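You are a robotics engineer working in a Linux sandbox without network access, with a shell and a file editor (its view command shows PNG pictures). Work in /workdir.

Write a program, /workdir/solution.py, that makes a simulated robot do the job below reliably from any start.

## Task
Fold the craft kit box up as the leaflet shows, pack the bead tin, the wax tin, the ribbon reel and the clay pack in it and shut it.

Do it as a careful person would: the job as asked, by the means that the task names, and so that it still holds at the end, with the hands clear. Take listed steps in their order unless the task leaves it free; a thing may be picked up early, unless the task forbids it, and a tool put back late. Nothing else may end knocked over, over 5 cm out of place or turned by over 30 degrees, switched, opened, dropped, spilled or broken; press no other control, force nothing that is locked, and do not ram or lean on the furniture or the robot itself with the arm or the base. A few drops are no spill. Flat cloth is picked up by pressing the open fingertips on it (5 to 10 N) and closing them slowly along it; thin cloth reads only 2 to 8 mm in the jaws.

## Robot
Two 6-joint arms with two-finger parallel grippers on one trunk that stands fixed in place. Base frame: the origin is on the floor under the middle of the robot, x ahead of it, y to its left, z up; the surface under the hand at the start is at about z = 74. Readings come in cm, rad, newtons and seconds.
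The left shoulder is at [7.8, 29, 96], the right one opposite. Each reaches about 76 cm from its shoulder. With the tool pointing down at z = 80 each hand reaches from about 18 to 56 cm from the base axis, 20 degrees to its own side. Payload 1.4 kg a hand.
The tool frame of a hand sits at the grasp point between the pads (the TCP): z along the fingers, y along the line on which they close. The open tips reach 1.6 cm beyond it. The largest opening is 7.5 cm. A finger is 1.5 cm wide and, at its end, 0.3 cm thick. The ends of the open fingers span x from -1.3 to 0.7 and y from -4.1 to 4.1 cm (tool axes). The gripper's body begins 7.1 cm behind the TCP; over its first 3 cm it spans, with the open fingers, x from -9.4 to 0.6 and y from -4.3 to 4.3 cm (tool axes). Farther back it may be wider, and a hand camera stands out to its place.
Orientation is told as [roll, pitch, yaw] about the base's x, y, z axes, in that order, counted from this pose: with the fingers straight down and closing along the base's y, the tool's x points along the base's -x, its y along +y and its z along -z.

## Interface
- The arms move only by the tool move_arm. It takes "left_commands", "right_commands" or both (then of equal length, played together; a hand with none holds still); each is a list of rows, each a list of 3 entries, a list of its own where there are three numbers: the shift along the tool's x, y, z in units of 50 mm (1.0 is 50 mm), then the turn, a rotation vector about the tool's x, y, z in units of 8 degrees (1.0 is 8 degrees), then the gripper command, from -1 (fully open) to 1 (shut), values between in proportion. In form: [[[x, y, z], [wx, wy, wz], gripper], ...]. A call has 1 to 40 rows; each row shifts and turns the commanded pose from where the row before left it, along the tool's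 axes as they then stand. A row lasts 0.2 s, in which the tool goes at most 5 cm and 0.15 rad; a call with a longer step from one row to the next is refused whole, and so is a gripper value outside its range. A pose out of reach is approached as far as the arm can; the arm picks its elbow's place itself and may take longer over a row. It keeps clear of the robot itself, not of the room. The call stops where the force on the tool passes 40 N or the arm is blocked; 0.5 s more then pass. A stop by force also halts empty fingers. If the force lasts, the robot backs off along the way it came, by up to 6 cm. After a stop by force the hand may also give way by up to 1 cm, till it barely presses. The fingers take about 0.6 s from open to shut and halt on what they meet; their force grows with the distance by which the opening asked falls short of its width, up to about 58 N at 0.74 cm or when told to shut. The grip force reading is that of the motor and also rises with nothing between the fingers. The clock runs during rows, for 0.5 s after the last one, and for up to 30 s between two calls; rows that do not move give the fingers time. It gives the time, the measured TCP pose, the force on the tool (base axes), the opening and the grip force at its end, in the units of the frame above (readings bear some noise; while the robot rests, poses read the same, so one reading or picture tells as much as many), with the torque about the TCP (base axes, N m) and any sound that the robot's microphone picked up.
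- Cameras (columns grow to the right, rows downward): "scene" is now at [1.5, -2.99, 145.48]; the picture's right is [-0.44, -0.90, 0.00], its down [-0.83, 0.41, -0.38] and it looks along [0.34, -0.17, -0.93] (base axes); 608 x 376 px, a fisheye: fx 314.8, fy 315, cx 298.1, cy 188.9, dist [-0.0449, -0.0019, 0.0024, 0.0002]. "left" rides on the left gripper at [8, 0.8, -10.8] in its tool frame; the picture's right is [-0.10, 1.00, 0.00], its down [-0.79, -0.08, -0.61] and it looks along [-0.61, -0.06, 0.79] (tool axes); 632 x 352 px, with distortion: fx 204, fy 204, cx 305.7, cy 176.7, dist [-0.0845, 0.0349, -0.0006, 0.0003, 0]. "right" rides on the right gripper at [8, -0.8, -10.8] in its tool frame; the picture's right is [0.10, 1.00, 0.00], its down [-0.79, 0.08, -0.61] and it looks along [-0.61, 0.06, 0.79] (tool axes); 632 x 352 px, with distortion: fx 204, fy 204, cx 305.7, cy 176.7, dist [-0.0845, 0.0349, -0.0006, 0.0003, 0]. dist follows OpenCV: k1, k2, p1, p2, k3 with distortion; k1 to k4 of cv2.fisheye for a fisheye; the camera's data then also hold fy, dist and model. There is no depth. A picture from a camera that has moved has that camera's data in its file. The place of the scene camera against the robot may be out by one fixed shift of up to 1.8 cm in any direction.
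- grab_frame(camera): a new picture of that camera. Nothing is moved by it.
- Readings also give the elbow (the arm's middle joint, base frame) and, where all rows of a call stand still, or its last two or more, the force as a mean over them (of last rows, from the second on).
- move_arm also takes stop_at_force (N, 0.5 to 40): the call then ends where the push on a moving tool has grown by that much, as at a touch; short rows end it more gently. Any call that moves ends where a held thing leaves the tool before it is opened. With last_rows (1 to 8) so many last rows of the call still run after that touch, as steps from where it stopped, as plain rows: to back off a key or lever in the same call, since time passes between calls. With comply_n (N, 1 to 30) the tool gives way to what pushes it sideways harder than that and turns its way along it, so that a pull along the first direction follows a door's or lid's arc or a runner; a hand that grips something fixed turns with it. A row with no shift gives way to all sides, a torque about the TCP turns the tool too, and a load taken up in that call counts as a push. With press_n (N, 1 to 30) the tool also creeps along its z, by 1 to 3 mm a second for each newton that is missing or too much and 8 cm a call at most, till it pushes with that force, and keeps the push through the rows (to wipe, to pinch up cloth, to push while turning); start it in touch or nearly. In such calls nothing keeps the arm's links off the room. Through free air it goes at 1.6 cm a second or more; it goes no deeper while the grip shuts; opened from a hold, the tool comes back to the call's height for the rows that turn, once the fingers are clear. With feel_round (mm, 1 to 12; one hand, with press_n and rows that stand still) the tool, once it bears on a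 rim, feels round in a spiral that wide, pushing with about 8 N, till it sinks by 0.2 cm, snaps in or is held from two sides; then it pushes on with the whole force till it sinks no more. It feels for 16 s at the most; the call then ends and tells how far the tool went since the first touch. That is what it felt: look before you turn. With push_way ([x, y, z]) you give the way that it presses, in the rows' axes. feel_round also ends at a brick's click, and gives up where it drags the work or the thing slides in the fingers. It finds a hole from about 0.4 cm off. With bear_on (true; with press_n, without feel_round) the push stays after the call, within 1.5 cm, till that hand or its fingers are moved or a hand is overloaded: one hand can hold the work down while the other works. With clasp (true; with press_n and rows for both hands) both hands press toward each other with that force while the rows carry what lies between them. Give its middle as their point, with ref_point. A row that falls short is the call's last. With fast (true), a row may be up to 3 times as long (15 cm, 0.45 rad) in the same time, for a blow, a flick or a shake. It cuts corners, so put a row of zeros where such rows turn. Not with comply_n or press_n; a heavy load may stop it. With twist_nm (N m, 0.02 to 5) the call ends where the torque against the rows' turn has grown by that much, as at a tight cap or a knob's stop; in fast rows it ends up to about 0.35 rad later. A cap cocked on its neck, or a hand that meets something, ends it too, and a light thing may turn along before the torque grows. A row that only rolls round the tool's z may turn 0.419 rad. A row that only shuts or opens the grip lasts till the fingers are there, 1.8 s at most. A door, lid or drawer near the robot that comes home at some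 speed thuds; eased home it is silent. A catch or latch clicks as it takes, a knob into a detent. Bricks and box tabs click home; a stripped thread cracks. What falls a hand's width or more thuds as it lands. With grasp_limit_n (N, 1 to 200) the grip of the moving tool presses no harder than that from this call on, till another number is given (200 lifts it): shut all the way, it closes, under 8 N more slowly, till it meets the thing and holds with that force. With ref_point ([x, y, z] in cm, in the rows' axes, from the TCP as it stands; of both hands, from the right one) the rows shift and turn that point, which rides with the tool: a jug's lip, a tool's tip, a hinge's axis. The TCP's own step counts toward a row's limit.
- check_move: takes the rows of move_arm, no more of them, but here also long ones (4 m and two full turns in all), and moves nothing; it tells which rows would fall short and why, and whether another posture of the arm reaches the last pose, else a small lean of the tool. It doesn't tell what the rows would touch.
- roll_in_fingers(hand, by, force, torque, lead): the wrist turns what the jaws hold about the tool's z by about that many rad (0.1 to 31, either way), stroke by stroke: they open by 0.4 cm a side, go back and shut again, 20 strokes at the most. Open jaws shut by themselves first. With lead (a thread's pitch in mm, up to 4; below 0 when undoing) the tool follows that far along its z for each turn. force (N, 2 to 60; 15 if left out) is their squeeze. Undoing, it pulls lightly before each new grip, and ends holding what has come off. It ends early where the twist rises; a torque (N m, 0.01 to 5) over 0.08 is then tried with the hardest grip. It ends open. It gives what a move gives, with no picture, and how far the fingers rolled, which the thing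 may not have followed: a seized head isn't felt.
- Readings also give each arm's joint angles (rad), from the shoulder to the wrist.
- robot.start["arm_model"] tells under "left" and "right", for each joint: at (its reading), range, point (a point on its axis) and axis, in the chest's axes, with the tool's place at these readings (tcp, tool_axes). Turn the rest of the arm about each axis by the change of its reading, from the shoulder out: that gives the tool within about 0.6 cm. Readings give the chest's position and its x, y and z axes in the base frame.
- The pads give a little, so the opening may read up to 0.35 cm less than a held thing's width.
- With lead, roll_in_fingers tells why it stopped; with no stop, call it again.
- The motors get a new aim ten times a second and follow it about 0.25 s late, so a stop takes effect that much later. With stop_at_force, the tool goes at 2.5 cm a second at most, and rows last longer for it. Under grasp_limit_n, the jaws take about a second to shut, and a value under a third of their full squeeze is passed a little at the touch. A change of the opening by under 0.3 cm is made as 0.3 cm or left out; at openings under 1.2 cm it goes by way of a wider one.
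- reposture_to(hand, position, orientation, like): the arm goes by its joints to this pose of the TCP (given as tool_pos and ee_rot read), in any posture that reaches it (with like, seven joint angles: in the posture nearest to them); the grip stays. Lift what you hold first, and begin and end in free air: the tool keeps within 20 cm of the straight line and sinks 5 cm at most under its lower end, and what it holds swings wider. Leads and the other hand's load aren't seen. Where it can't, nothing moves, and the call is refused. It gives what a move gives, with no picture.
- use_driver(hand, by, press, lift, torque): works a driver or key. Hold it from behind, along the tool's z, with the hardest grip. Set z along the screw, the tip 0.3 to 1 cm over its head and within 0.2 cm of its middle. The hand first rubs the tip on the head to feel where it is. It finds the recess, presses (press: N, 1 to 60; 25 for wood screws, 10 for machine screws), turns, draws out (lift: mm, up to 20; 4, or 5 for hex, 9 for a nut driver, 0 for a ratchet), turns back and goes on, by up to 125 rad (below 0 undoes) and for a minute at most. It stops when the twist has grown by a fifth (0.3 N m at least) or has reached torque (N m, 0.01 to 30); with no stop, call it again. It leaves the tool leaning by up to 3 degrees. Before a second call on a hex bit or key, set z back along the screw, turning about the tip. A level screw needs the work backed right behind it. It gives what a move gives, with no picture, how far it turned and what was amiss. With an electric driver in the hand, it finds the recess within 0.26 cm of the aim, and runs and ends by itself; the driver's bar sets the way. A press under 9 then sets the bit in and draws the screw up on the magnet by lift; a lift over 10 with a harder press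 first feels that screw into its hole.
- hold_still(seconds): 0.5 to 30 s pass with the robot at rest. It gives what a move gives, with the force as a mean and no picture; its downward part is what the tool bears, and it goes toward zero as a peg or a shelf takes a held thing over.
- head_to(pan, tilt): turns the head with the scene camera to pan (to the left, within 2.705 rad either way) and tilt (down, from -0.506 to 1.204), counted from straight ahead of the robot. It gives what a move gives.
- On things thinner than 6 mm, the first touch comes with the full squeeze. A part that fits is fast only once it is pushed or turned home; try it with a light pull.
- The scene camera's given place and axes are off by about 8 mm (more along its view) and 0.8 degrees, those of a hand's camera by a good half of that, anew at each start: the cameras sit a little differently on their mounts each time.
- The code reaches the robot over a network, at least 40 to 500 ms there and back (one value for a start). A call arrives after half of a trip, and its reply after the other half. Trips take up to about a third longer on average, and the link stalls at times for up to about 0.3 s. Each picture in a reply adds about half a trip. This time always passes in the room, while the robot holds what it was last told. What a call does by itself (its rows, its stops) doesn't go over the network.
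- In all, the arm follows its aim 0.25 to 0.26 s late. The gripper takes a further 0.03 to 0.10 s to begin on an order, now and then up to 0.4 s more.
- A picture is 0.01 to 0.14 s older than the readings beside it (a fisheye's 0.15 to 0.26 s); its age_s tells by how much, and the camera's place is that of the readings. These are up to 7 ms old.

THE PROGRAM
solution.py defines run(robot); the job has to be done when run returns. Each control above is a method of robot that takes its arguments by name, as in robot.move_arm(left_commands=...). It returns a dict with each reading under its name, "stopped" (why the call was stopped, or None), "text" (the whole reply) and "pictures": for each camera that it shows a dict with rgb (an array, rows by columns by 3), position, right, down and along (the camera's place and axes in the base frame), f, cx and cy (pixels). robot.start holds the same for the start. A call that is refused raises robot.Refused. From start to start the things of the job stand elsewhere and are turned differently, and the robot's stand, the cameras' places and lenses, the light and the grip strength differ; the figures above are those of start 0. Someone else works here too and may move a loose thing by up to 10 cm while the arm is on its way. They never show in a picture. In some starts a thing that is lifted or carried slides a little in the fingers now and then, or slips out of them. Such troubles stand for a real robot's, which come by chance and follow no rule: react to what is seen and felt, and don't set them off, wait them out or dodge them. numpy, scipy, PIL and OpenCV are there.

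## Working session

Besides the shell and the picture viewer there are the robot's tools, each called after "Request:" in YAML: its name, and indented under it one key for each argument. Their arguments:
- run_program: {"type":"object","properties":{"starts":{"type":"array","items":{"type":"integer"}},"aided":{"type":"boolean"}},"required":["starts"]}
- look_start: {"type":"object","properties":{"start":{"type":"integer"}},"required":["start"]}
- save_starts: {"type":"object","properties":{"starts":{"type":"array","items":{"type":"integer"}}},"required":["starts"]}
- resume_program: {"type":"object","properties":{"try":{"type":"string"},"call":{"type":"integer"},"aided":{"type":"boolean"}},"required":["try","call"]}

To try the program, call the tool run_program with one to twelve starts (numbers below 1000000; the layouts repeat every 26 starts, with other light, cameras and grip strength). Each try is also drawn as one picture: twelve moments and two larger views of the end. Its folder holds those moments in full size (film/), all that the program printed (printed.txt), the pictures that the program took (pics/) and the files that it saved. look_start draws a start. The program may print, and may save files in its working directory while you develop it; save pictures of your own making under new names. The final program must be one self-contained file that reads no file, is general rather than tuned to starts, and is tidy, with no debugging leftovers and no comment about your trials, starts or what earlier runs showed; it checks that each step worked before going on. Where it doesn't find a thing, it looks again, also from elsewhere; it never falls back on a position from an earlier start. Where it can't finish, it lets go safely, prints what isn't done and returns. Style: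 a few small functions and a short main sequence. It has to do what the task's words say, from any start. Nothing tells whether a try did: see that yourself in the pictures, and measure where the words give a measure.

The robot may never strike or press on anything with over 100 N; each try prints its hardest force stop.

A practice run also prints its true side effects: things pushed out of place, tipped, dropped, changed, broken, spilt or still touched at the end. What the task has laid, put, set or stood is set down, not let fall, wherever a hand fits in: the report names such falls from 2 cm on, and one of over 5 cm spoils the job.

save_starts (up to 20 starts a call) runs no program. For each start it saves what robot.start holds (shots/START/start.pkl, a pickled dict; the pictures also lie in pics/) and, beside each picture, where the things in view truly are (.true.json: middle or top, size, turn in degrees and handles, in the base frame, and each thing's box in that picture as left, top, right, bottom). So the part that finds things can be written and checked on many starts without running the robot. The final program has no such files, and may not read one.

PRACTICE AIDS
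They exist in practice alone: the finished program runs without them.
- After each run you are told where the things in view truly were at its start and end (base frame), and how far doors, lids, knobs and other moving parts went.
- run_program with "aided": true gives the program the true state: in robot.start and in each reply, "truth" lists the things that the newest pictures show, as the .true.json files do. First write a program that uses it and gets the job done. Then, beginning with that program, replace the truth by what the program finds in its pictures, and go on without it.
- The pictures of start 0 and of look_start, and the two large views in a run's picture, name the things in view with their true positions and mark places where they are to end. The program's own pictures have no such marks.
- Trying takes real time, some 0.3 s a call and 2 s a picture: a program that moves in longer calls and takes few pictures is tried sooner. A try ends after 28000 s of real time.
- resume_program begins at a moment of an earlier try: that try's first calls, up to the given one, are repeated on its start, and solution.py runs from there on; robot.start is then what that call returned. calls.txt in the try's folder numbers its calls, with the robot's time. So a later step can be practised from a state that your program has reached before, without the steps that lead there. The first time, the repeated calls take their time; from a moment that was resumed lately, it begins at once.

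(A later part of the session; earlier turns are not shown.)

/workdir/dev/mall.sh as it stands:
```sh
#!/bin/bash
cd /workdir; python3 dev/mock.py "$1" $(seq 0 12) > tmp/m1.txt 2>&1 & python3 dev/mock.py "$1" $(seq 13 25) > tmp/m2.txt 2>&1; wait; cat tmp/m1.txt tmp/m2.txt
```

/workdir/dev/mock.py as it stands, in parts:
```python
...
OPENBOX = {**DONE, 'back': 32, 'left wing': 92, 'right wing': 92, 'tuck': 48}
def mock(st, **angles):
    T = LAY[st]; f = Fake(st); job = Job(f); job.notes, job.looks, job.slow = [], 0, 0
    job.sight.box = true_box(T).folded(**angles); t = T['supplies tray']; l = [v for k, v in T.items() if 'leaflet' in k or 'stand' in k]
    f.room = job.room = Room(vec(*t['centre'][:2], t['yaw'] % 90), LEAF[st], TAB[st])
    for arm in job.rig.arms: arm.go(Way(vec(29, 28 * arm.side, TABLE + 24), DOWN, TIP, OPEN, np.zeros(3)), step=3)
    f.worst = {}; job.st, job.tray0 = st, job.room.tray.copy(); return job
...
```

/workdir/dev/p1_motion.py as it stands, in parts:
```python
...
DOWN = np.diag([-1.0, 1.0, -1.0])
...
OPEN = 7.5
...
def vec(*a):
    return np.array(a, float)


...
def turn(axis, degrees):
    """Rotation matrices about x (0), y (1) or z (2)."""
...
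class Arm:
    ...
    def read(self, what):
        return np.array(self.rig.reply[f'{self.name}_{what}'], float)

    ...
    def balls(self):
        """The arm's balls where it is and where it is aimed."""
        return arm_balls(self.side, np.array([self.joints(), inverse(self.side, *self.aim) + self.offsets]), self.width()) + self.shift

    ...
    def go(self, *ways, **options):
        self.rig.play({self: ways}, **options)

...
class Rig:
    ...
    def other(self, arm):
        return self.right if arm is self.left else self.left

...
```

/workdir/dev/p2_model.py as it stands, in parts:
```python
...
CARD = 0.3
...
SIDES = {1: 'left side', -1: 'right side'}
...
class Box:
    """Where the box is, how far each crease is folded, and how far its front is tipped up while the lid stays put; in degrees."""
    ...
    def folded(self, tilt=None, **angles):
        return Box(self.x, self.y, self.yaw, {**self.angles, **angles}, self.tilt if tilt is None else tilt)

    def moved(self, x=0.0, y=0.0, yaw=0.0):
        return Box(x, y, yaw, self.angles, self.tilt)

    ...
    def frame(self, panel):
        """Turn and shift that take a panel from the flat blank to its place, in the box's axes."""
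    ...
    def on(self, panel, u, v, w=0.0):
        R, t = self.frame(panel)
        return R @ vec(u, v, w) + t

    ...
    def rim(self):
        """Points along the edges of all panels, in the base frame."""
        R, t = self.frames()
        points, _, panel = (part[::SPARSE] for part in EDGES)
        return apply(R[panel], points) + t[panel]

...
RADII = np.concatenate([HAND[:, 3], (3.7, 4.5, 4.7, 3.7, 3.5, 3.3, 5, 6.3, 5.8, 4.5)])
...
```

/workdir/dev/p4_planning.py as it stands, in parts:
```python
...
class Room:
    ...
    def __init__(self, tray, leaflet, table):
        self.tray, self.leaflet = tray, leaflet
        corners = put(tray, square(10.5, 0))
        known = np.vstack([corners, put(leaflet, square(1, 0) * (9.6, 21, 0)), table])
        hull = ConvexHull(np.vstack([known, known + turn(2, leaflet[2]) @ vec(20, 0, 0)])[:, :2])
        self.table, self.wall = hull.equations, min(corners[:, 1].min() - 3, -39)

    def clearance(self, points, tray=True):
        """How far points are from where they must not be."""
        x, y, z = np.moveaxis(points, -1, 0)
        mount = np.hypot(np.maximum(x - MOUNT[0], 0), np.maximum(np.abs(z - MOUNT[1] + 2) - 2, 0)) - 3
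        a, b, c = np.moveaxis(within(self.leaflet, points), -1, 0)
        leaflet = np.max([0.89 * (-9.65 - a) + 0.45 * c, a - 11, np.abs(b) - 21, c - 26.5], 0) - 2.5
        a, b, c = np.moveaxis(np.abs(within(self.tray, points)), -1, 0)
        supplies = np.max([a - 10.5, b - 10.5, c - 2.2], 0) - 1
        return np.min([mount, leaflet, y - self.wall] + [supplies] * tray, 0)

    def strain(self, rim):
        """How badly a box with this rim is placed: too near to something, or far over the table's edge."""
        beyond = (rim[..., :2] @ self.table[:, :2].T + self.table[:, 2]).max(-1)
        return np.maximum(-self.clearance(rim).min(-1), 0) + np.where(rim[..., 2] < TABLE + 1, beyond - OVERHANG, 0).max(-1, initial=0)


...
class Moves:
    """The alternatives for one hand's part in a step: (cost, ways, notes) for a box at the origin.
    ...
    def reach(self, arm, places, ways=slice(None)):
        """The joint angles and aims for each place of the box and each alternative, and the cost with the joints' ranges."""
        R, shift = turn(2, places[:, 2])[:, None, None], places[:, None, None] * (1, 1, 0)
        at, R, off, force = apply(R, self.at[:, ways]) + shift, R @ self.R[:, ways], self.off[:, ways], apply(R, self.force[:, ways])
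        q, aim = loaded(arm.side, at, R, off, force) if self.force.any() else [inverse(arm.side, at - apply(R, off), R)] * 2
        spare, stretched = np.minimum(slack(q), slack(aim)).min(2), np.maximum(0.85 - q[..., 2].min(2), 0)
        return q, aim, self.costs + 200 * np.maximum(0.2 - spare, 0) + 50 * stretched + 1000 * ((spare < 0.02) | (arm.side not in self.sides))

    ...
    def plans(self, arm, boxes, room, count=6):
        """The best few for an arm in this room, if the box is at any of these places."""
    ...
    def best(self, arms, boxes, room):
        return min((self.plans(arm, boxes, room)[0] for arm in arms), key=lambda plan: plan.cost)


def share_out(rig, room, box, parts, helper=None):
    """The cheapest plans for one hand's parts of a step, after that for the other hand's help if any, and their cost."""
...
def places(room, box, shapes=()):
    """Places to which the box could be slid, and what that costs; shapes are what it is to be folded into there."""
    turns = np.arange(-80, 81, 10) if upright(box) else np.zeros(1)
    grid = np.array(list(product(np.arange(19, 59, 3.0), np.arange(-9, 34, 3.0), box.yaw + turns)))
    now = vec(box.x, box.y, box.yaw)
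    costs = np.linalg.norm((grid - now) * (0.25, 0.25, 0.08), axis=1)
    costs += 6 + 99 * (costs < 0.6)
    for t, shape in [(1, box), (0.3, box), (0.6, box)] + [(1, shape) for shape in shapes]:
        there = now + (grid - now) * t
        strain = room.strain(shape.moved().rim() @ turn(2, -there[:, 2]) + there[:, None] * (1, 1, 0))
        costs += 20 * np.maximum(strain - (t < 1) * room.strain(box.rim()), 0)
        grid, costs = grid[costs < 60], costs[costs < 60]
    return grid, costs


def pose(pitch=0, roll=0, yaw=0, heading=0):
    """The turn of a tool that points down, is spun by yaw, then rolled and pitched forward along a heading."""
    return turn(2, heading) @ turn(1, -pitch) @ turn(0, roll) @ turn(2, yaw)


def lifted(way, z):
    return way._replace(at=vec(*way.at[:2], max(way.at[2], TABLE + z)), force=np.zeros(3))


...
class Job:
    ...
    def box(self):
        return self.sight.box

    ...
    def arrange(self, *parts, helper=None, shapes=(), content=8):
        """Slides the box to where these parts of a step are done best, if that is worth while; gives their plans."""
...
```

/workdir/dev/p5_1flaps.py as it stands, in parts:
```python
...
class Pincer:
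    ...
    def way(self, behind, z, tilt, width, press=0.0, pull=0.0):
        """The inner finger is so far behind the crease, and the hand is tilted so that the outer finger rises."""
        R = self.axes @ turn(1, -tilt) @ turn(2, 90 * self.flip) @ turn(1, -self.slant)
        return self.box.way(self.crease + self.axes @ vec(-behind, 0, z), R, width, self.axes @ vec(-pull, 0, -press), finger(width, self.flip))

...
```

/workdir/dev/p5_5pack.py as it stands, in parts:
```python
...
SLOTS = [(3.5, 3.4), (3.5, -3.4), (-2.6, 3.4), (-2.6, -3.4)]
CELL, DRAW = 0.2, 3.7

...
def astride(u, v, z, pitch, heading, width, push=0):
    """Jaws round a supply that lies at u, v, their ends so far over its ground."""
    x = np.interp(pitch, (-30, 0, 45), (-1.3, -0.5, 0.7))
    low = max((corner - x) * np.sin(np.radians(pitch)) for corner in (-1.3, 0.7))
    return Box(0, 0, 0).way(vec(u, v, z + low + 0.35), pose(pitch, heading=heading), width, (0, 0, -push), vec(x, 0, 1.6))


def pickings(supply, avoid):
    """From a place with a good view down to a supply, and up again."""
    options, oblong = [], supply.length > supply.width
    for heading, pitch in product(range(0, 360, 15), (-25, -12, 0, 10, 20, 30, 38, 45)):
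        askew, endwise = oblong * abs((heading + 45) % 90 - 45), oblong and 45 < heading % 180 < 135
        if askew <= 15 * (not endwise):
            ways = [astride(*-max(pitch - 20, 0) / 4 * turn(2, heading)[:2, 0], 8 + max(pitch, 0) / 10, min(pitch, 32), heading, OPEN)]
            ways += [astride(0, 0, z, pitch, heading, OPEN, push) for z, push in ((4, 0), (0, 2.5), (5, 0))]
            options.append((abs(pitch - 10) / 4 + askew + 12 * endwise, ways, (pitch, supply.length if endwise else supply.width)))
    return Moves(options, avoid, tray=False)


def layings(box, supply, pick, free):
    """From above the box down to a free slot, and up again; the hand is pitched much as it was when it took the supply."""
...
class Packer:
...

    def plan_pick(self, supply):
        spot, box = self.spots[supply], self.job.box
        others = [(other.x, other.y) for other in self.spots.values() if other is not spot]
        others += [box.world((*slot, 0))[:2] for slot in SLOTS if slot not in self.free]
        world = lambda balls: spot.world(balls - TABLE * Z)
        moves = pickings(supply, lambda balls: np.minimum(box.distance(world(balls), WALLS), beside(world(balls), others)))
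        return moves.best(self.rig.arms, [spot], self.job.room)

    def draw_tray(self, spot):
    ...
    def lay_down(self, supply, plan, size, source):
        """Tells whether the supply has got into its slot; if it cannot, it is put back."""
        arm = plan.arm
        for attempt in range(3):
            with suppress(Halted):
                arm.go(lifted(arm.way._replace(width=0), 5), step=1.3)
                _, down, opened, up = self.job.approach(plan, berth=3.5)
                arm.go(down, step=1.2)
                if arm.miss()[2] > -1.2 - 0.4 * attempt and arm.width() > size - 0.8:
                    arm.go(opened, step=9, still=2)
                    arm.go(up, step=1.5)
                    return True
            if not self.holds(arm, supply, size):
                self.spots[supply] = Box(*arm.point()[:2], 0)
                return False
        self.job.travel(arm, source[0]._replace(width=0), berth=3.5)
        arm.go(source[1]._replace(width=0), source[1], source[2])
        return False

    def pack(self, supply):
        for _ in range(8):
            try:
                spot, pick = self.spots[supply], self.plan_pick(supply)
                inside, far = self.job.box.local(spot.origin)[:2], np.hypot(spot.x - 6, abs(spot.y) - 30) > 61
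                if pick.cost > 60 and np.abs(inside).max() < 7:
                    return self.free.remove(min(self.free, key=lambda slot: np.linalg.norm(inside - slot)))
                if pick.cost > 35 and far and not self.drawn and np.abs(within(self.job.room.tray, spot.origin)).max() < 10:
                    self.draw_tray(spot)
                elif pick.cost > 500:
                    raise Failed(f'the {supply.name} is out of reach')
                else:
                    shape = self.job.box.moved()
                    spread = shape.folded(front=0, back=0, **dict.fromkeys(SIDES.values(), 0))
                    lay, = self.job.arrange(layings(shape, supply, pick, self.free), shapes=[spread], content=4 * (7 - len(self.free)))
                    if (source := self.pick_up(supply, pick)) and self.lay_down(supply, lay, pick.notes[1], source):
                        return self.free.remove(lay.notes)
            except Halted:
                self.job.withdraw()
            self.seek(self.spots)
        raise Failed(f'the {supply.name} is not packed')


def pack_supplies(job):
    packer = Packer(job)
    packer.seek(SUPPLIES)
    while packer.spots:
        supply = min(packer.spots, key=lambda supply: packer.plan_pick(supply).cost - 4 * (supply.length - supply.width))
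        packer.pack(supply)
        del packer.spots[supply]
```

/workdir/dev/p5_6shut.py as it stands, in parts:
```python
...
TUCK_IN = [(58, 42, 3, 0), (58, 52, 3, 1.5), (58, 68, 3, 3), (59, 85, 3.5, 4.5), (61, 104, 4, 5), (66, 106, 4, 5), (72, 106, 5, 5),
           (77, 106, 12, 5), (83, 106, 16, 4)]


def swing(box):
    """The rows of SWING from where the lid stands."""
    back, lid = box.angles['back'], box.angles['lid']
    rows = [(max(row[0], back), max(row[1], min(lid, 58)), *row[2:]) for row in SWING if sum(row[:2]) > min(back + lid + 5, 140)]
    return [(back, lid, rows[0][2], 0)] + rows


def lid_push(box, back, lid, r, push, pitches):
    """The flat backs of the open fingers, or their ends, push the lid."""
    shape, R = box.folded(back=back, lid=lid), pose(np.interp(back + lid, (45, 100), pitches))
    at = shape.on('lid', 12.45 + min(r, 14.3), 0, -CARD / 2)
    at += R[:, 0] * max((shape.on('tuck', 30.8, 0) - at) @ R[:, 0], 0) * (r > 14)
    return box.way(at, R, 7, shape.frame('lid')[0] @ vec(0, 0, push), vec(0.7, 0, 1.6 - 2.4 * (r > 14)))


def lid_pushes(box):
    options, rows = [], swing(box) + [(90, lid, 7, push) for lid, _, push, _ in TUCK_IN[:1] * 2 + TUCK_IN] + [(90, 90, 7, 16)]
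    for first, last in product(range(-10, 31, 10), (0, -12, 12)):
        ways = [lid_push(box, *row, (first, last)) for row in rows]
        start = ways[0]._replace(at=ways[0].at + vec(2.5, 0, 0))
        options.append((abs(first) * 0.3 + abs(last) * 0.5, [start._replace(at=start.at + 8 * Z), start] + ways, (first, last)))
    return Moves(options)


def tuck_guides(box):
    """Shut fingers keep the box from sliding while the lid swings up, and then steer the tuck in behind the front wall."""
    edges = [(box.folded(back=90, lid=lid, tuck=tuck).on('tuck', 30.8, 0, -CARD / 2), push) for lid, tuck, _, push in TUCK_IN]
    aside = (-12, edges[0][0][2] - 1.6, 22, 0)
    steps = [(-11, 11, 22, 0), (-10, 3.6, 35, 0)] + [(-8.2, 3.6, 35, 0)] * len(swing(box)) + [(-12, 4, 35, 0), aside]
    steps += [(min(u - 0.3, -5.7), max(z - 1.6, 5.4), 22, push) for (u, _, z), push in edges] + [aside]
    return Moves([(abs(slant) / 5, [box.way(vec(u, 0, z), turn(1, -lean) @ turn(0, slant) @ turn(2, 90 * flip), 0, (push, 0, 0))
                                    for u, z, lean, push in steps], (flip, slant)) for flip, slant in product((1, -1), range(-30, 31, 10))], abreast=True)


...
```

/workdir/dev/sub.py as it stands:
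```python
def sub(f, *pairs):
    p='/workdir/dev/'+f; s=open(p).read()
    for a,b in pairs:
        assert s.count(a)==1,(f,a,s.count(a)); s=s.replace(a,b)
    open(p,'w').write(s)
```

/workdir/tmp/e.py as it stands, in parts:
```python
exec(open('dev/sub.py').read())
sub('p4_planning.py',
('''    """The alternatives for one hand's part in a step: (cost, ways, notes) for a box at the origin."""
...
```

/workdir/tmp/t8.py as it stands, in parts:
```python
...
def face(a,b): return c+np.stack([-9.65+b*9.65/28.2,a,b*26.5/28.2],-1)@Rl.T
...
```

```bash
cd /workdir; cat > tmp/t3.py <<'EOF'
import sys; sys.argv=sys.argv[:1]
exec(open('dev/mock.py').read())
job=mock(12,**OPENBOX); b=job.box.moved(34,9,73); sh=b.moved(); P,Gd=lid_pushes(sh),tuck_guides(sh)
print(P.costs, Gd.costs)
for pl in P.plans(job.rig.left,[b],job.room,15):
    row=[]
    for g in Gd.plans(job.rig.right,[b],job.room,4):
        d=np.linalg.norm(pl.balls[...,:,None,:]-g.balls[...,None,:,:],axis=-1)-RADII[:,None]-RADII
        row.append('%s%.0f:%.1f%s'%(g.notes,g.cost,d.min(),tuple(int(i) for i in np.unravel_index(d.argmin(),d.shape))))
    print(pl.notes,round(pl.cost),*row)
EOF
python3 tmp/t3.py
```

```text
[ 3.  9.  9.  0.  6.  6.  3.  9.  9.  6. 12. 12.  9. 15. 15.] [6. 4. 2. 0. 2. 4. 6. 6. 4. 2. 0. 2. 4. 6.]
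(30, 0) 87 (-1, 20)4:-0.8(1, 19, 14, 13) (-1, 30)6:-1.1(1, 19, 14, 14) (-1, 10)24:-1.3(1, 20, 14, 13) (1, -10)35:-3.1(1, 21, 14, 7)
(20, 0) 92 (-1, 20)4:-0.8(1, 19, 14, 13) (-1, 30)6:-1.1(1, 19, 14, 14) (-1, 10)24:-1.3(1, 20, 14, 13) (1, -10)35:-3.1(1, 21, 14, 7)
(30, -12) 93 (-1, 20)4:1.6(1, 21, 14, 8) (-1, 30)6:1.9(1, 19, 14, 14) (-1, 10)24:0.1(1, 21, 14, 8) (1, -10)35:-3.1(1, 21, 14, 6)
(10, 0) 96 (-1, 20)4:-0.8(1, 19, 14, 13) (-1, 30)6:-1.1(1, 19, 14, 14) (-1, 10)24:-1.3(1, 20, 14, 13) (1, -10)35:-3.1(1, 21, 14, 7)
(0, 0) 97 (-1, 20)4:-0.8(1, 19, 14, 13) (-1, 30)6:-1.1(1, 19, 14, 14) (-1, 10)24:-1.3(1, 20, 14, 13) (1, -10)35:-3.1(1, 21, 14, 7)
(30, 12) 97 (-1, 20)4:-3.2(1, 18, 14, 13) (-1, 30)6:-3.2(1, 18, 14, 14) (-1, 10)24:-3.3(1, 18, 14, 13) (1, -10)35:-3.5(1, 18, 14, 12)
(20, -12) 98 (-1, 20)4:1.6(1, 21, 14, 8) (-1, 30)6:1.9(1, 19, 14, 14) (-1, 10)24:0.1(1, 21, 14, 8) (1, -10)35:-3.1(1, 21, 14, 6)
(10, -12) 102 (-1, 20)4:1.6(1, 21, 14, 8) (-1, 30)6:1.9(1, 19, 14, 14) (-1, 10)24:0.1(1, 21, 14, 8) (1, -10)35:-3.1(1, 21, 14, 6)
(-10, 0) 102 (-1, 20)4:-0.8(1, 19, 14, 13) (-1, 30)6:-1.1(1, 19, 14, 14) (-1, 10)24:-1.3(1, 20, 14, 13) (1, -10)35:-3.1(1, 21, 14, 7)
(20, 12) 103 (-1, 20)4:-3.2(1, 18, 14, 13) (-1, 30)6:-3.2(1, 18, 14, 14) (-1, 10)24:-3.3(1, 18, 14, 13) (1, -10)35:-3.5(1, 18, 14, 12)
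(0, -12) 103 (-1, 20)4:1.6(1, 21, 14, 8) (-1, 30)6:1.9(1, 19, 14, 14) (-1, 10)24:0.1(1, 21, 14, 8) (1, -10)35:-3.1(1, 21, 14, 6)
(10, 12) 106 (-1, 20)4:-3.2(1, 18, 14, 13) (-1, 30)6:-3.2(1, 18, 14, 14) (-1, 10)24:-3.3(1, 18, 14, 13) (1, -10)35:-3.5(1, 18, 14, 12)
(0, 12) 108 (-1, 20)4:-3.2(1, 18, 14, 13) (-1, 30)6:-3.2(1, 18, 14, 14) (-1, 10)24:-3.3(1, 18, 14, 13) (1, -10)35:-3.5(1, 18, 14, 12)
(-10, -12) 108 (-1, 20)4:1.6(1, 21, 14, 8) (-1, 30)6:1.9(1, 19, 14, 14) (-1, 10)24:0.1(1, 21, 14, 8) (1, -10)35:-3.1(1, 21, 14, 6)
(-10, 12) 113 (-1, 20)4:-3.2(1, 18, 14, 13) (-1, 30)6:-3.2(1, 18, 14, 14) (-1, 10)24:-3.3(1, 18, 14, 13) (1, -10)35:-3.5(1, 18, 14, 12)
```

```bash
cd /workdir; cat > tmp/e1.py <<'EOF'
exec(open('/workdir/dev/sub.py').read())
sub('p5_6shut.py', ("""    shape, R = box.folded(back=back, lid=lid), pose(np.interp(back + lid, (45, 100), pitches))
    at = shape.on('lid', 12.45 + min(r, 14.3), 0, -CARD / 2)
    at += R[:, 0] * max((shape.on('tuck', 30.8, 0) - at) @ R[:, 0], 0) * (r > 14)
""", """    pitch = np.interp(back + lid, (45, 130), pitches)
    shape, R = box.folded(back=back, lid=lid), pose(pitch)
    at = shape.on('lid', 12.45 + min(r, 14.3), 0, -CARD / 2 - 2 * np.sin(np.radians(max(back + lid - 180 - pitch, 0))))
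    at += R[:, 0] * max((shape.on('tuck', 30.8, 0) - at) @ R[:, 0], 0) * (r > 14)
"""),
("for first, last in product(range(-10, 31, 10), (0, -12, 12)):", "for first, last in product(range(-10, 31, 10), (-10, -17, -24)):"),
("abs(first) * 0.3 + abs(last) * 0.5", "abs(first) * 0.2 - last * 0.2"),
("[(90, 90, 7, 16)]", "[(90, 90, 9, 16)]"))
sub('p4_planning.py', ("self.tray, self.leaflet = tray, leaflet", "self.tray, self.leaflet, self.heap = tray, leaflet, 2.2"), ("c - 2.2], 0) - 1", "c - self.heap], 0) - 1"))
sub('p5_5pack.py', ("        del packer.spots[supply]\n", "        del packer.spots[supply]\n    job.room.heap = 0.5\n"))
EOF
python3 tmp/e1.py; cat > tmp/t3.py <<'EOF'
import sys; sts=sys.argv[1:]; sys.argv=sys.argv[:1]
exec(open('dev/mock.py').read())
for st in map(int,sts):
  job=mock(st,**OPENBOX); job.room.heap=.5; sh=job.box.moved(); P,Gd=lid_pushes(sh),tuck_guides(sh); print(st, job.room.tray, job.room.leaflet)
  for yaw in (-90,-60,-30,0,30,60,90,120):
    G=np.array([(x,y,yaw) for x in range(28,53,6) for y in range(-9,28,6)],float); e=np.min([P.reach(a,G)[2].min(1)+Gd.reach(job.rig.other(a),G)[2].min(1) for a in job.rig.arms],0)
    out=[]
    for g,h in zip(G,e):
        if h<50:
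            b=sh.moved(*g); c,pl=share_out(job.rig,job.room,b,[P],Gd); out.append((c+20*job.room.strain(b.rim()),g[0],g[1]))
    print(yaw, *['%d@%d,%d'%o for o in sorted(out)[:7]])
EOF
python3 tmp/t3.py 12 0 > tmp/m1.txt & python3 tmp/t3.py 23 20 > tmp/m2.txt; wait; cat tmp/m1.txt tmp/m2.txt
```

```text
12 [ 34.5 -20.   52. ] [ 53.8  47.  -19.4]
-90 88@52,-3 111@46,-3 149@40,-9 153@34,-9 158@46,-9 207@52,-9
-60 36@34,-3 53@40,-3 56@34,9 70@34,3 72@34,-9 72@40,-9 77@34,15
-30 116@34,-9 177@28,-9 186@28,-3 192@28,3 265@28,15
0 171@28,15 171@28,9 199@28,-9 413@28,21 600@28,27
30 193@28,-3 215@28,3 294@34,9 365@28,9 462@28,15 473@34,15 518@28,21
60 41@34,-9 123@28,-9 127@34,-3 158@28,-3 178@34,3 184@40,-3 184@28,27
90 25@28,21 40@28,15 79@34,9 85@28,27 95@34,15 156@34,21 190@34,27
120 224@34,27 252@28,27 312@40,27
0 [ 52.6 -16.1  81. ] [50.1 57.9 -5.3]
-90 123@46,-3 134@52,-3 149@40,-9 153@34,-9 158@46,-9 207@52,-9
-60 9@34,3 36@34,-3 43@40,-3 43@40,3 45@34,9 65@34,15 72@34,-9
-30 113@34,-9 181@28,-9 186@28,-3 191@28,3 279@28,15
0 156@28,15 171@28,-9 171@28,9 183@28,21 252@28,27
30 86@34,9 165@34,15 178@28,9 183@28,3 188@28,-3 239@28,15 392@34,21
60 15@34,3 16@34,-3 38@34,-9 53@40,3 59@40,-3 113@34,9 115@28,-3
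90 24@28,21 29@34,9 40@28,15 42@34,15 66@28,27 70@34,21 87@40,9
120 182@40,27 185@34,27 255@28,27
23 [ 37.9 -15.8  16. ] [ 50.9  48.6 -10. ]
-90 123@46,-3 136@52,-3 149@40,-9 153@34,-9 158@46,-9 207@52,-9
-60 48@34,9 50@34,-3 72@34,-9 72@40,-9 72@40,-3 73@34,3 78@34,15
-30 119@34,-9 196@28,-9 201@28,-3 205@28,3 267@28,15
0 156@28,15 171@28,9 199@28,-9 345@28,21 586@28,27
30 197@28,3 202@28,-3 245@34,9 324@28,9 448@34,15 471@28,15 496@28,21
60 67@34,-9 106@34,-3 140@28,-9 144@40,-3 161@28,-3 190@34,3 222@28,3
90 40@28,15 40@28,21 79@34,9 80@28,27 89@34,15 152@34,21 192@34,27
120 228@34,27 242@28,27 307@40,27
20 [64.8 -0.9 73. ] [20.  56.1 32.5]
-90 90@46,-3 124@52,-3 158@46,-9 193@40,-9 207@52,-9 283@34,-9
-60 9@34,3 11@34,9 13@40,-3 32@40,3 54@34,-3 80@28,9 89@40,-9
-30 215@28,3 215@34,-9 239@28,15 280@28,-3 356@28,-9
0 156@28,15 171@28,9 183@28,21 308@28,27 408@28,-9
30 86@34,9 102@34,15 141@28,9 147@28,15 147@34,21 153@28,21 158@34,27
60 9@34,3 9@34,9 13@40,9 13@40,3 17@34,15 24@40,15 25@40,21
90 76@46,9 86@46,3 97@52,3 97@52,9 100@52,21 105@52,15 110@40,9
120 327@28,27 400@34,27 449@40,27
```

```bash
cd /workdir; python3 - <<'EOF'
s=open('dev/p5_6shut.py').read()
a=s.index("def lid_push(box"); b=s.index("def tuck_guides")
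s=s[:a]+'''def lid_push(shape, r, push, R):
    """The flank of the shut fingers pushes the lid by its edge or its tuck, or their end pushes its face."""
    at, normal = shape.on('lid', 12.45 + min(r, 14.3), 0, -CARD / 2), shape.frame('lid')[0][:, 2]
    corners, towards = (FLANK, vec(-1, 0, 0)) if r > 14 else (END, normal)
    if r > 14:
        u, _, z = shape.on('tuck', 30.8, 0) - at
        at[0] += max(u + z * overhang(R), 0)
    return Box(0, 0, 0).way(at, R, 0, push * normal, corners[np.argmax(corners @ (R @ DOWN).T @ towards)])


def overhang(R):
    return 0.23 * abs(R[0, 1]) - R[0, 2] / R[2, 2]


def lid_pushes(box):
    rows = swing(box) + [(90, lid, 7, push) for lid, _, push, _ in TUCK_IN[:1] * 2 + TUCK_IN] + [(90, 90, 9, 16)]
    shapes, options = [(box.folded(back=back, lid=lid), r, push) for back, lid, r, push in rows], []
    for heading, pitch, first, last in product(range(-90, 91, 30), (-12, 0, 12, 24), (-15, 0, 15), (0, 12, 24)):
        turns = turn(1, np.interp([sum(row[:2]) for row in rows], (45, 130), (first, last))) @ pose(pitch, heading=heading)
        ways = [lid_push(*shape, R) for shape, R in zip(shapes, turns)]
        start = ways[0]._replace(at=ways[0].at + vec(2.5, 0, 0))
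        cost = 60 * max(overhang(turns[0]) - 0.25, 0) + 0.15 * (abs(pitch) + abs(last - 12))
        options.append((cost, [start._replace(at=start.at + 8 * Z), start] + ways, (heading, pitch, first, last)))
    return Moves(options)


'''+s[b:]
s=s.replace('''(77, 106, 12, 5), (83, 106, 16, 4)]
''','''(77, 106, 12, 5), (83, 106, 16, 4)]
# The corners of the shut fingers at their end and a little behind it.
END, FLANK = (np.array(list(product((x, 0.7), (-y, y), [z]))) for x, y, z in ((-1.3, 0.3, 1.6), (-3.7, 0.85, -0.8)))
''')
open('dev/p5_6shut.py','w').write(s)
EOF
time (python3 tmp/t3.py 12 0 > tmp/m1.txt & python3 tmp/t3.py 23 20 > tmp/m2.txt; wait; cat tmp/m1.txt tmp/m2.txt)
```

```text
12 [ 34.5 -20.   52. ] [ 53.8  47.  -19.4]
-90 10@40,3 11@52,-3 28@40,-3 28@34,15 32@46,-3 32@34,3 33@34,-3
-60 21@46,3 28@40,9 38@40,-3 41@40,3 43@34,-3 45@34,-9 46@40,-9
-30 105@34,9 116@34,-9 122@34,-3 135@34,3 162@28,-9 167@28,9 167@28,-3
0 155@28,9 168@28,-9 183@28,-3 195@28,3 199@28,15 383@28,21 483@34,21
30 136@34,-9 153@34,-3 183@28,-9 184@28,-3 189@34,3 242@28,3 284@28,9
60 32@40,-9 51@34,-9 84@34,-3 107@46,-3 122@28,-9 124@40,-3 168@28,-3
90 13@34,3 19@28,3 19@28,9 19@28,15 20@28,21 28@34,-3 30@40,-9
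120 3@40,9 17@40,3 20@46,3 21@52,-3 30@40,-9 30@40,-3 32@46,-3
0 [ 52.6 -16.1  81. ] [50.1 57.9 -5.3]
-90 0@34,3 6@40,9 7@34,9 18@46,9 19@34,15 19@34,-3 19@28,3
-60 7@34,3 16@40,3 16@40,9 28@40,15 32@40,-3 34@34,-3 43@34,9
-30 92@34,-3 105@34,9 108@34,3 116@34,-9 166@28,-9 167@28,-3 181@28,3
0 141@28,-9 141@28,9 143@28,15 156@28,21 156@28,-3 156@28,3 216@34,21
30 92@34,3 103@34,9 132@34,-9 135@34,-3 137@34,15 164@28,9 164@28,3
60 9@34,3 14@34,-3 32@40,-9 32@40,-3 34@34,-9 42@40,3 46@46,-3
90 1@34,3 1@34,9 15@34,-3 19@28,-3 19@28,3 19@28,9 19@28,15
120 2@40,9 4@40,15 4@46,9 5@40,3 27@52,9 30@40,-9 30@40,-3
23 [ 37.9 -15.8  16. ] [ 50.9  48.6 -10. ]
-90 28@34,15 32@40,3 33@28,3 33@34,-3 37@34,9 41@34,3 41@40,-3
-60 22@40,9 34@34,-3 43@34,9 45@40,-3 45@34,-9 46@40,-9 50@40,3
-30 105@34,9 116@34,-9 122@34,-3 135@34,3 173@28,9 181@28,-9 181@28,-3
0 155@28,9 160@28,15 168@28,-9 180@28,3 183@28,-3 313@28,21 405@34,21
30 135@34,-9 152@34,3 153@34,-3 193@28,-3 207@28,-9 214@28,3 243@28,9
60 42@34,-9 53@34,-3 54@40,-9 98@40,-3 121@46,-3 137@28,-9 171@34,3
90 19@28,3 19@28,9 19@28,15 28@34,-9 28@34,-3 28@34,3 32@28,-3
120 12@40,9 28@40,3 30@40,-3 32@46,3 32@46,-3 42@40,-9 46@52,-3
20 [64.8 -0.9 73. ] [20.  56.1 32.5]
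-90 0@34,3 0@34,9 0@40,3 0@40,9 1@40,-3 20@46,9 27@46,15
-60 5@40,-3 5@40,3 5@40,9 7@34,3 9@34,9 46@46,-3 46@46,3
-30 105@34,9 108@34,3 138@34,-3 172@28,9 186@28,15 205@28,3 218@34,-9
0 141@28,9 143@28,15 156@28,21 216@34,21 226@28,3 307@28,27 309@28,-3
30 89@34,9 92@34,3 110@34,15 122@28,15 126@28,9 129@28,21 138@34,-3
60 5@40,-3 5@40,3 5@40,9 7@34,3 7@34,9 10@40,15 11@34,15
90 0@40,-3 0@40,3 0@34,3 20@46,9 26@46,3 28@46,-9 28@46,-3
120 3@40,-3 19@40,3 32@46,3 32@46,-3 33@46,-9 34@52,-3 34@52,3
real	1m38.889s
user	2m57.476s
sys	0m5.425s
```

```bash
cd /workdir; cat > tmp/e1.py <<'EOF'
exec(open('/workdir/dev/sub.py').read())
sub('p4_planning.py', ("np.arange(-80, 81, 10)", "np.arange(-100, 101, 10)"))
sub('p5_5pack.py', ("""    def plan_pick(self, supply):
""", """    def picks(self, supply):
        \"\"\"The good plans for taking a supply, one for each arm and pitch, the cheapest first.\"\"\"
"""),
("""        return moves.best(self.rig.arms, [spot], self.job.room)
""", """        plans = sorted((plan for arm in self.rig.arms for plan in moves.plans(arm, [spot], self.job.room, 40)), key=lambda plan: plan.cost)
        return [plan for i, plan in enumerate(plans)
                if plan.cost < plans[0].cost + 20 and not any(other.arm is plan.arm and other.notes == plan.notes for other in plans[:i])]

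    def plan_carry(self, supply, picks):
        \"\"\"The pick that goes best with laying the supply into the box, and the plan for that.\"\"\"
        box, shape = self.job.box, self.job.box.moved()
        lays = [layings(shape, supply, pick, self.free) for pick in picks]
        costs = [pick.cost + min(lay.best([pick.arm], [box], self.job.room).cost, 30 + max(20 - pick.notes[0], 0)) for pick, lay in zip(picks, lays)]
        spread = shape.folded(front=0, back=0, **dict.fromkeys(SIDES.values(), 0))
        return picks[np.argmin(costs)], *self.job.arrange(lays[np.argmin(costs)], shapes=[spread], content=20)
"""),
("""                spot, pick = self.spots[supply], self.plan_pick(supply)
""", """                spot, picks = self.spots[supply], self.picks(supply)
"""),
("if pick.cost > 60 and", "if picks[0].cost > 60 and"), ("if pick.cost > 35 and", "if picks[0].cost > 35 and"), ("elif pick.cost > 500", "elif picks[0].cost > 500"),
("""                    shape = self.job.box.moved()
                    spread = shape.folded(front=0, back=0, **dict.fromkeys(SIDES.values(), 0))
                    lay, = self.job.arrange(layings(shape, supply, pick, self.free), shapes=[spread], content=4 * (7 - len(self.free)))
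""", """                    pick, lay = self.plan_carry(supply, picks)
"""),
("packer.plan_pick(supply).cost", "packer.picks(supply)[0].cost"),
("CELL, DRAW = 0.2, 3.7", "CELL, DRAW = 0.2, 3.9"),
("""    for heading, pitch in product(range(0, 360, 15), (-25, -12, 0, 10, 20, 30, 38, 45)):
""", """    for heading, (pitch, short) in product(range(0, 360, 15), [*product((-25, -12, 0, 10, 20, 30, 38, 45), [0]), *[(45, 1)] * oblong]):
"""),
("""        if askew <= 15 * (not endwise):
            ways = [astride(*-max(pitch - 20, 0) / 4 * turn(2, heading)[:2, 0], 8 + max(pitch, 0) / 10, min(pitch, 32), heading, OPEN)]
            ways += [astride(0, 0, z, pitch, heading, OPEN, push) for z, push in ((4, 0), (0, 2.5), (5, 0))]
            options.append((abs(pitch - 10) / 4 + askew + 12 * endwise,""", """        if askew + short <= 15 * (not endwise):
            back = -turn(2, heading)[:2, 0]
            ways = [astride(*max(pitch - 20, 0) / 4 * back, 8 + max(pitch, 0) / 10, min(pitch, 32), heading, OPEN)]
            ways += [astride(*(short + z * max(pitch, 0) / 130) * back, z, pitch, heading, OPEN, push) for z, push in ((4, 0), (0, 2.5), (4, 0))]
            options.append((abs(pitch - 10) / 4 + askew + 12 * endwise + 15 * short,"""),
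("arm.go(lifted(arm.way._replace(width=0), 5), step=1.3)", "arm.go(lifted(source[2]._replace(width=0) if attempt == 0 else arm.way, 4), step=1.3)"))
EOF
python3 tmp/e1.py; time dev/mall.sh "job.sight.box=job.box.folded(**OPENBOX); pack_supplies(job); job.notes.append('SHUT'); shut_lid(job)"
```

```text
0 (37,16,-8) r8 c:r7/38 r2 w:r2/20 >l0(31,6,2) r3 r:r7/38 r2 b:r5/30 SHUT >l0(40,6,-68) l0+r2 | c57 t176 p16 cpu9/4 slack(0.0, 'lay')
1 (33,11,43) r0 b:r5/30 l0 r:l5/30 r9 c:r13/45 r15 w:r29/45 SHUT >l0(34,3,83) r2+l0 | c54 t165 p13 cpu8/3
2 (34,14,-19) r2 c:r0/10 r9 b:r0/10 r10 w:r2/20 >l0(37,6,-29) r0 r:r2/20 SHUT >r0(40,-3,-69) l0+r2 | c57 t176 p16 cpu8/3 slack(0.0, 'lay')
3 (29,14,48) >l0(31,12,48) r2 r:r2/20 r8 b:r7/38 r8 c:r21/30 r15 w:r11/45 SHUT >l1(40,9,78) r0+l1 | c57 t172 p16 cpu9/4
4 (38,19,0) l8 c:l14/20 l0 b:l2/20 l0 w:l0/10 l9 r:l5/30 SHUT >l0(37,15,-100) l4+r2 | c50 t149 p13 cpu10/4
5 (39,15,9) r0 c:r2/20 r5 b:r2/20 l4 r:l7/38 >l0(46,12,9) r3 w:r5/30 SHUT >r4(40,6,99) r0+l0 | c56 t163 p16 cpu9/4
6 (33,18,53) l0 b:l5/30 >l0(34,18,23) r0 w:r5/30 l6 r:l7/38 DRAW >l0(34,15,83) r17 c:r22/45 SHUT r2+l0 | c61 t192 p16 cpu5/0
7 (35,19,-8) r8 c:r7/38 r16 b:r2/20 l0 w:l5/30 >l0(34,6,12) r2 r:r2/20 SHUT >l0(40,6,-68) l0+r2 | c57 t172 p16 cpu11/6
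8 (45,17,-37) r8 c:r5/30 r11 r:r7/38 l1 w:l10/45 >l0(34,15,-87) r2 b:r5/30 SHUT l0+r0 | c53 t164 p13 cpu5/0 slack(-0.0, 'work')
9 (35,16,2) r11 c:r2/20 l0 b:l1/10 l0 w:l0/10 l10 r:l5/30 SHUT >l0(34,9,-78) l2+r0 | c51 t149 p13 cpu11/5
10 (40,20,-33) >l0(43,12,-3) r0 c:r2/20 l0 b:l2/20 r2 w:r2/20 l3 r:l5/30 SHUT >l0(43,9,-83) l0+r2 | c58 t173 p16 cpu9/3
11 (35,20,-13) l0 c:l2/20 l0 b:l4/20 r14 w:r2/20 l0 r:l0/10 SHUT >l0(40,12,-83) l2+r2 | c52 t153 p13 cpu9/3 apart(-3.12, 'pick')
12 (42,11,9) >l2(43,9,9) r0 c:r0/10 r2 b:r2/20 r1 w:r2/20 l0 r:l2/20 SHUT >l2(43,3,-71) l4+r4 | c56 t167 p16 cpu10/4
13 (33,12,-1) r0 c:r0/10 r2 b:r2/20 r8 w:r2/20 >l0(34,9,-1) r2 r:r2/20 SHUT >l0(40,0,-81) l2+r0 | c57 t177 p16 cpu9/4
14 (34,7,69) r0 w:r5/30 l0 b:l6/30 r1 c:r17/45 DRAW >l0(37,18,59) l6 r:l17/45 SHUT r6+l3 | c57 t178 p13 cpu7/2
15 (39,17,29) r0 b:r5/30 r2 w:r5/30 l4 r:l7/38 DRAW >l0(43,15,49) r15 c:r28/45 SHUT >r3(34,3,79) r2+l0 | c60 t177 p16 cpu9/4
16 (36,17,-33) l0 c:l7/38 r14 b:r2/20 l0 w:l5/30 >l0(34,6,-3) r1 r:r5/30 SHUT >l0(43,6,-73) l0+r3 | c58 t183 p16 cpu10/5 slack(-0.0, 'work') apart(-1.72, 'pick')
17 (40,11,8) r0 c:r0/10 r2 b:r2/20 r10 w:r2/20 >l0(34,9,-2) r2 r:r2/20 SHUT >l0(34,12,78) r2+l0 | c58 t177 p16 cpu9/4
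18 (31,15,-14) l0 c:l0/10 r2 b:r0/10 r9 w:r0/10 >l0(37,12,-14) r8 r:r2/20 SHUT >l0(40,9,-64) l1+r4 | c58 t172 p16 cpu8/3
19 (48,21,-2) l0 b:l5/30 >l0(37,15,-2) r1 w:r2/20 l2 r:l5/30 r20 c:r22/38 SHUT >l0(40,12,-82) l0+r2 | c58 t175 p16 cpu7/2
20 (39,16,59) r0 b:r5/30 l0 r:l14/30 r1 w:r33/45 DRAW l2 c:l63/45 SHUT >l0(37,3,79) r0+l0 | c57 t180 p13 cpu7/3 slack(0.01, 'pick')
21 (42,20,38) r0 c:r7/38 l0 w:l5/30 l0 b:l5/30 r14 r:r10/45 SHUT >l0(40,12,58) r0+l5 | c54 t162 p13 cpu8/3
22 (33,11,5) r0 c:r0/10 r2 b:r2/20 r2 w:r2/20 r8 r:r2/20 SHUT >l0(40,9,-65) l0+r4 | c51 t157 p13 cpu8/3
23 (31,20,-13) >r0(37,12,-23) l0 c:l7/38 r0 b:r0/10 r2 w:r2/20 l0 r:l2/20 SHUT >l0(40,6,-73) l25+r4 | c57 t179 p16 cpu21/14
24 (40,20,-15) l8 c:l17/30 l0 b:l5/30 l0 w:l2/20 r17 r:r2/20 SHUT >l0(37,15,-85) l0+r2 | c52 t153 p13 cpu8/3
25 (29,15,4) l4 c:l2/20 r4 b:r2/20 l0 w:l2/20 >l0(37,15,94) r4 r:r2/20 SHUT r0+l0 | c53 t158 p13 cpu6/0
real	2m5.465s
user	3m56.868s
sys	0m5.840s
```

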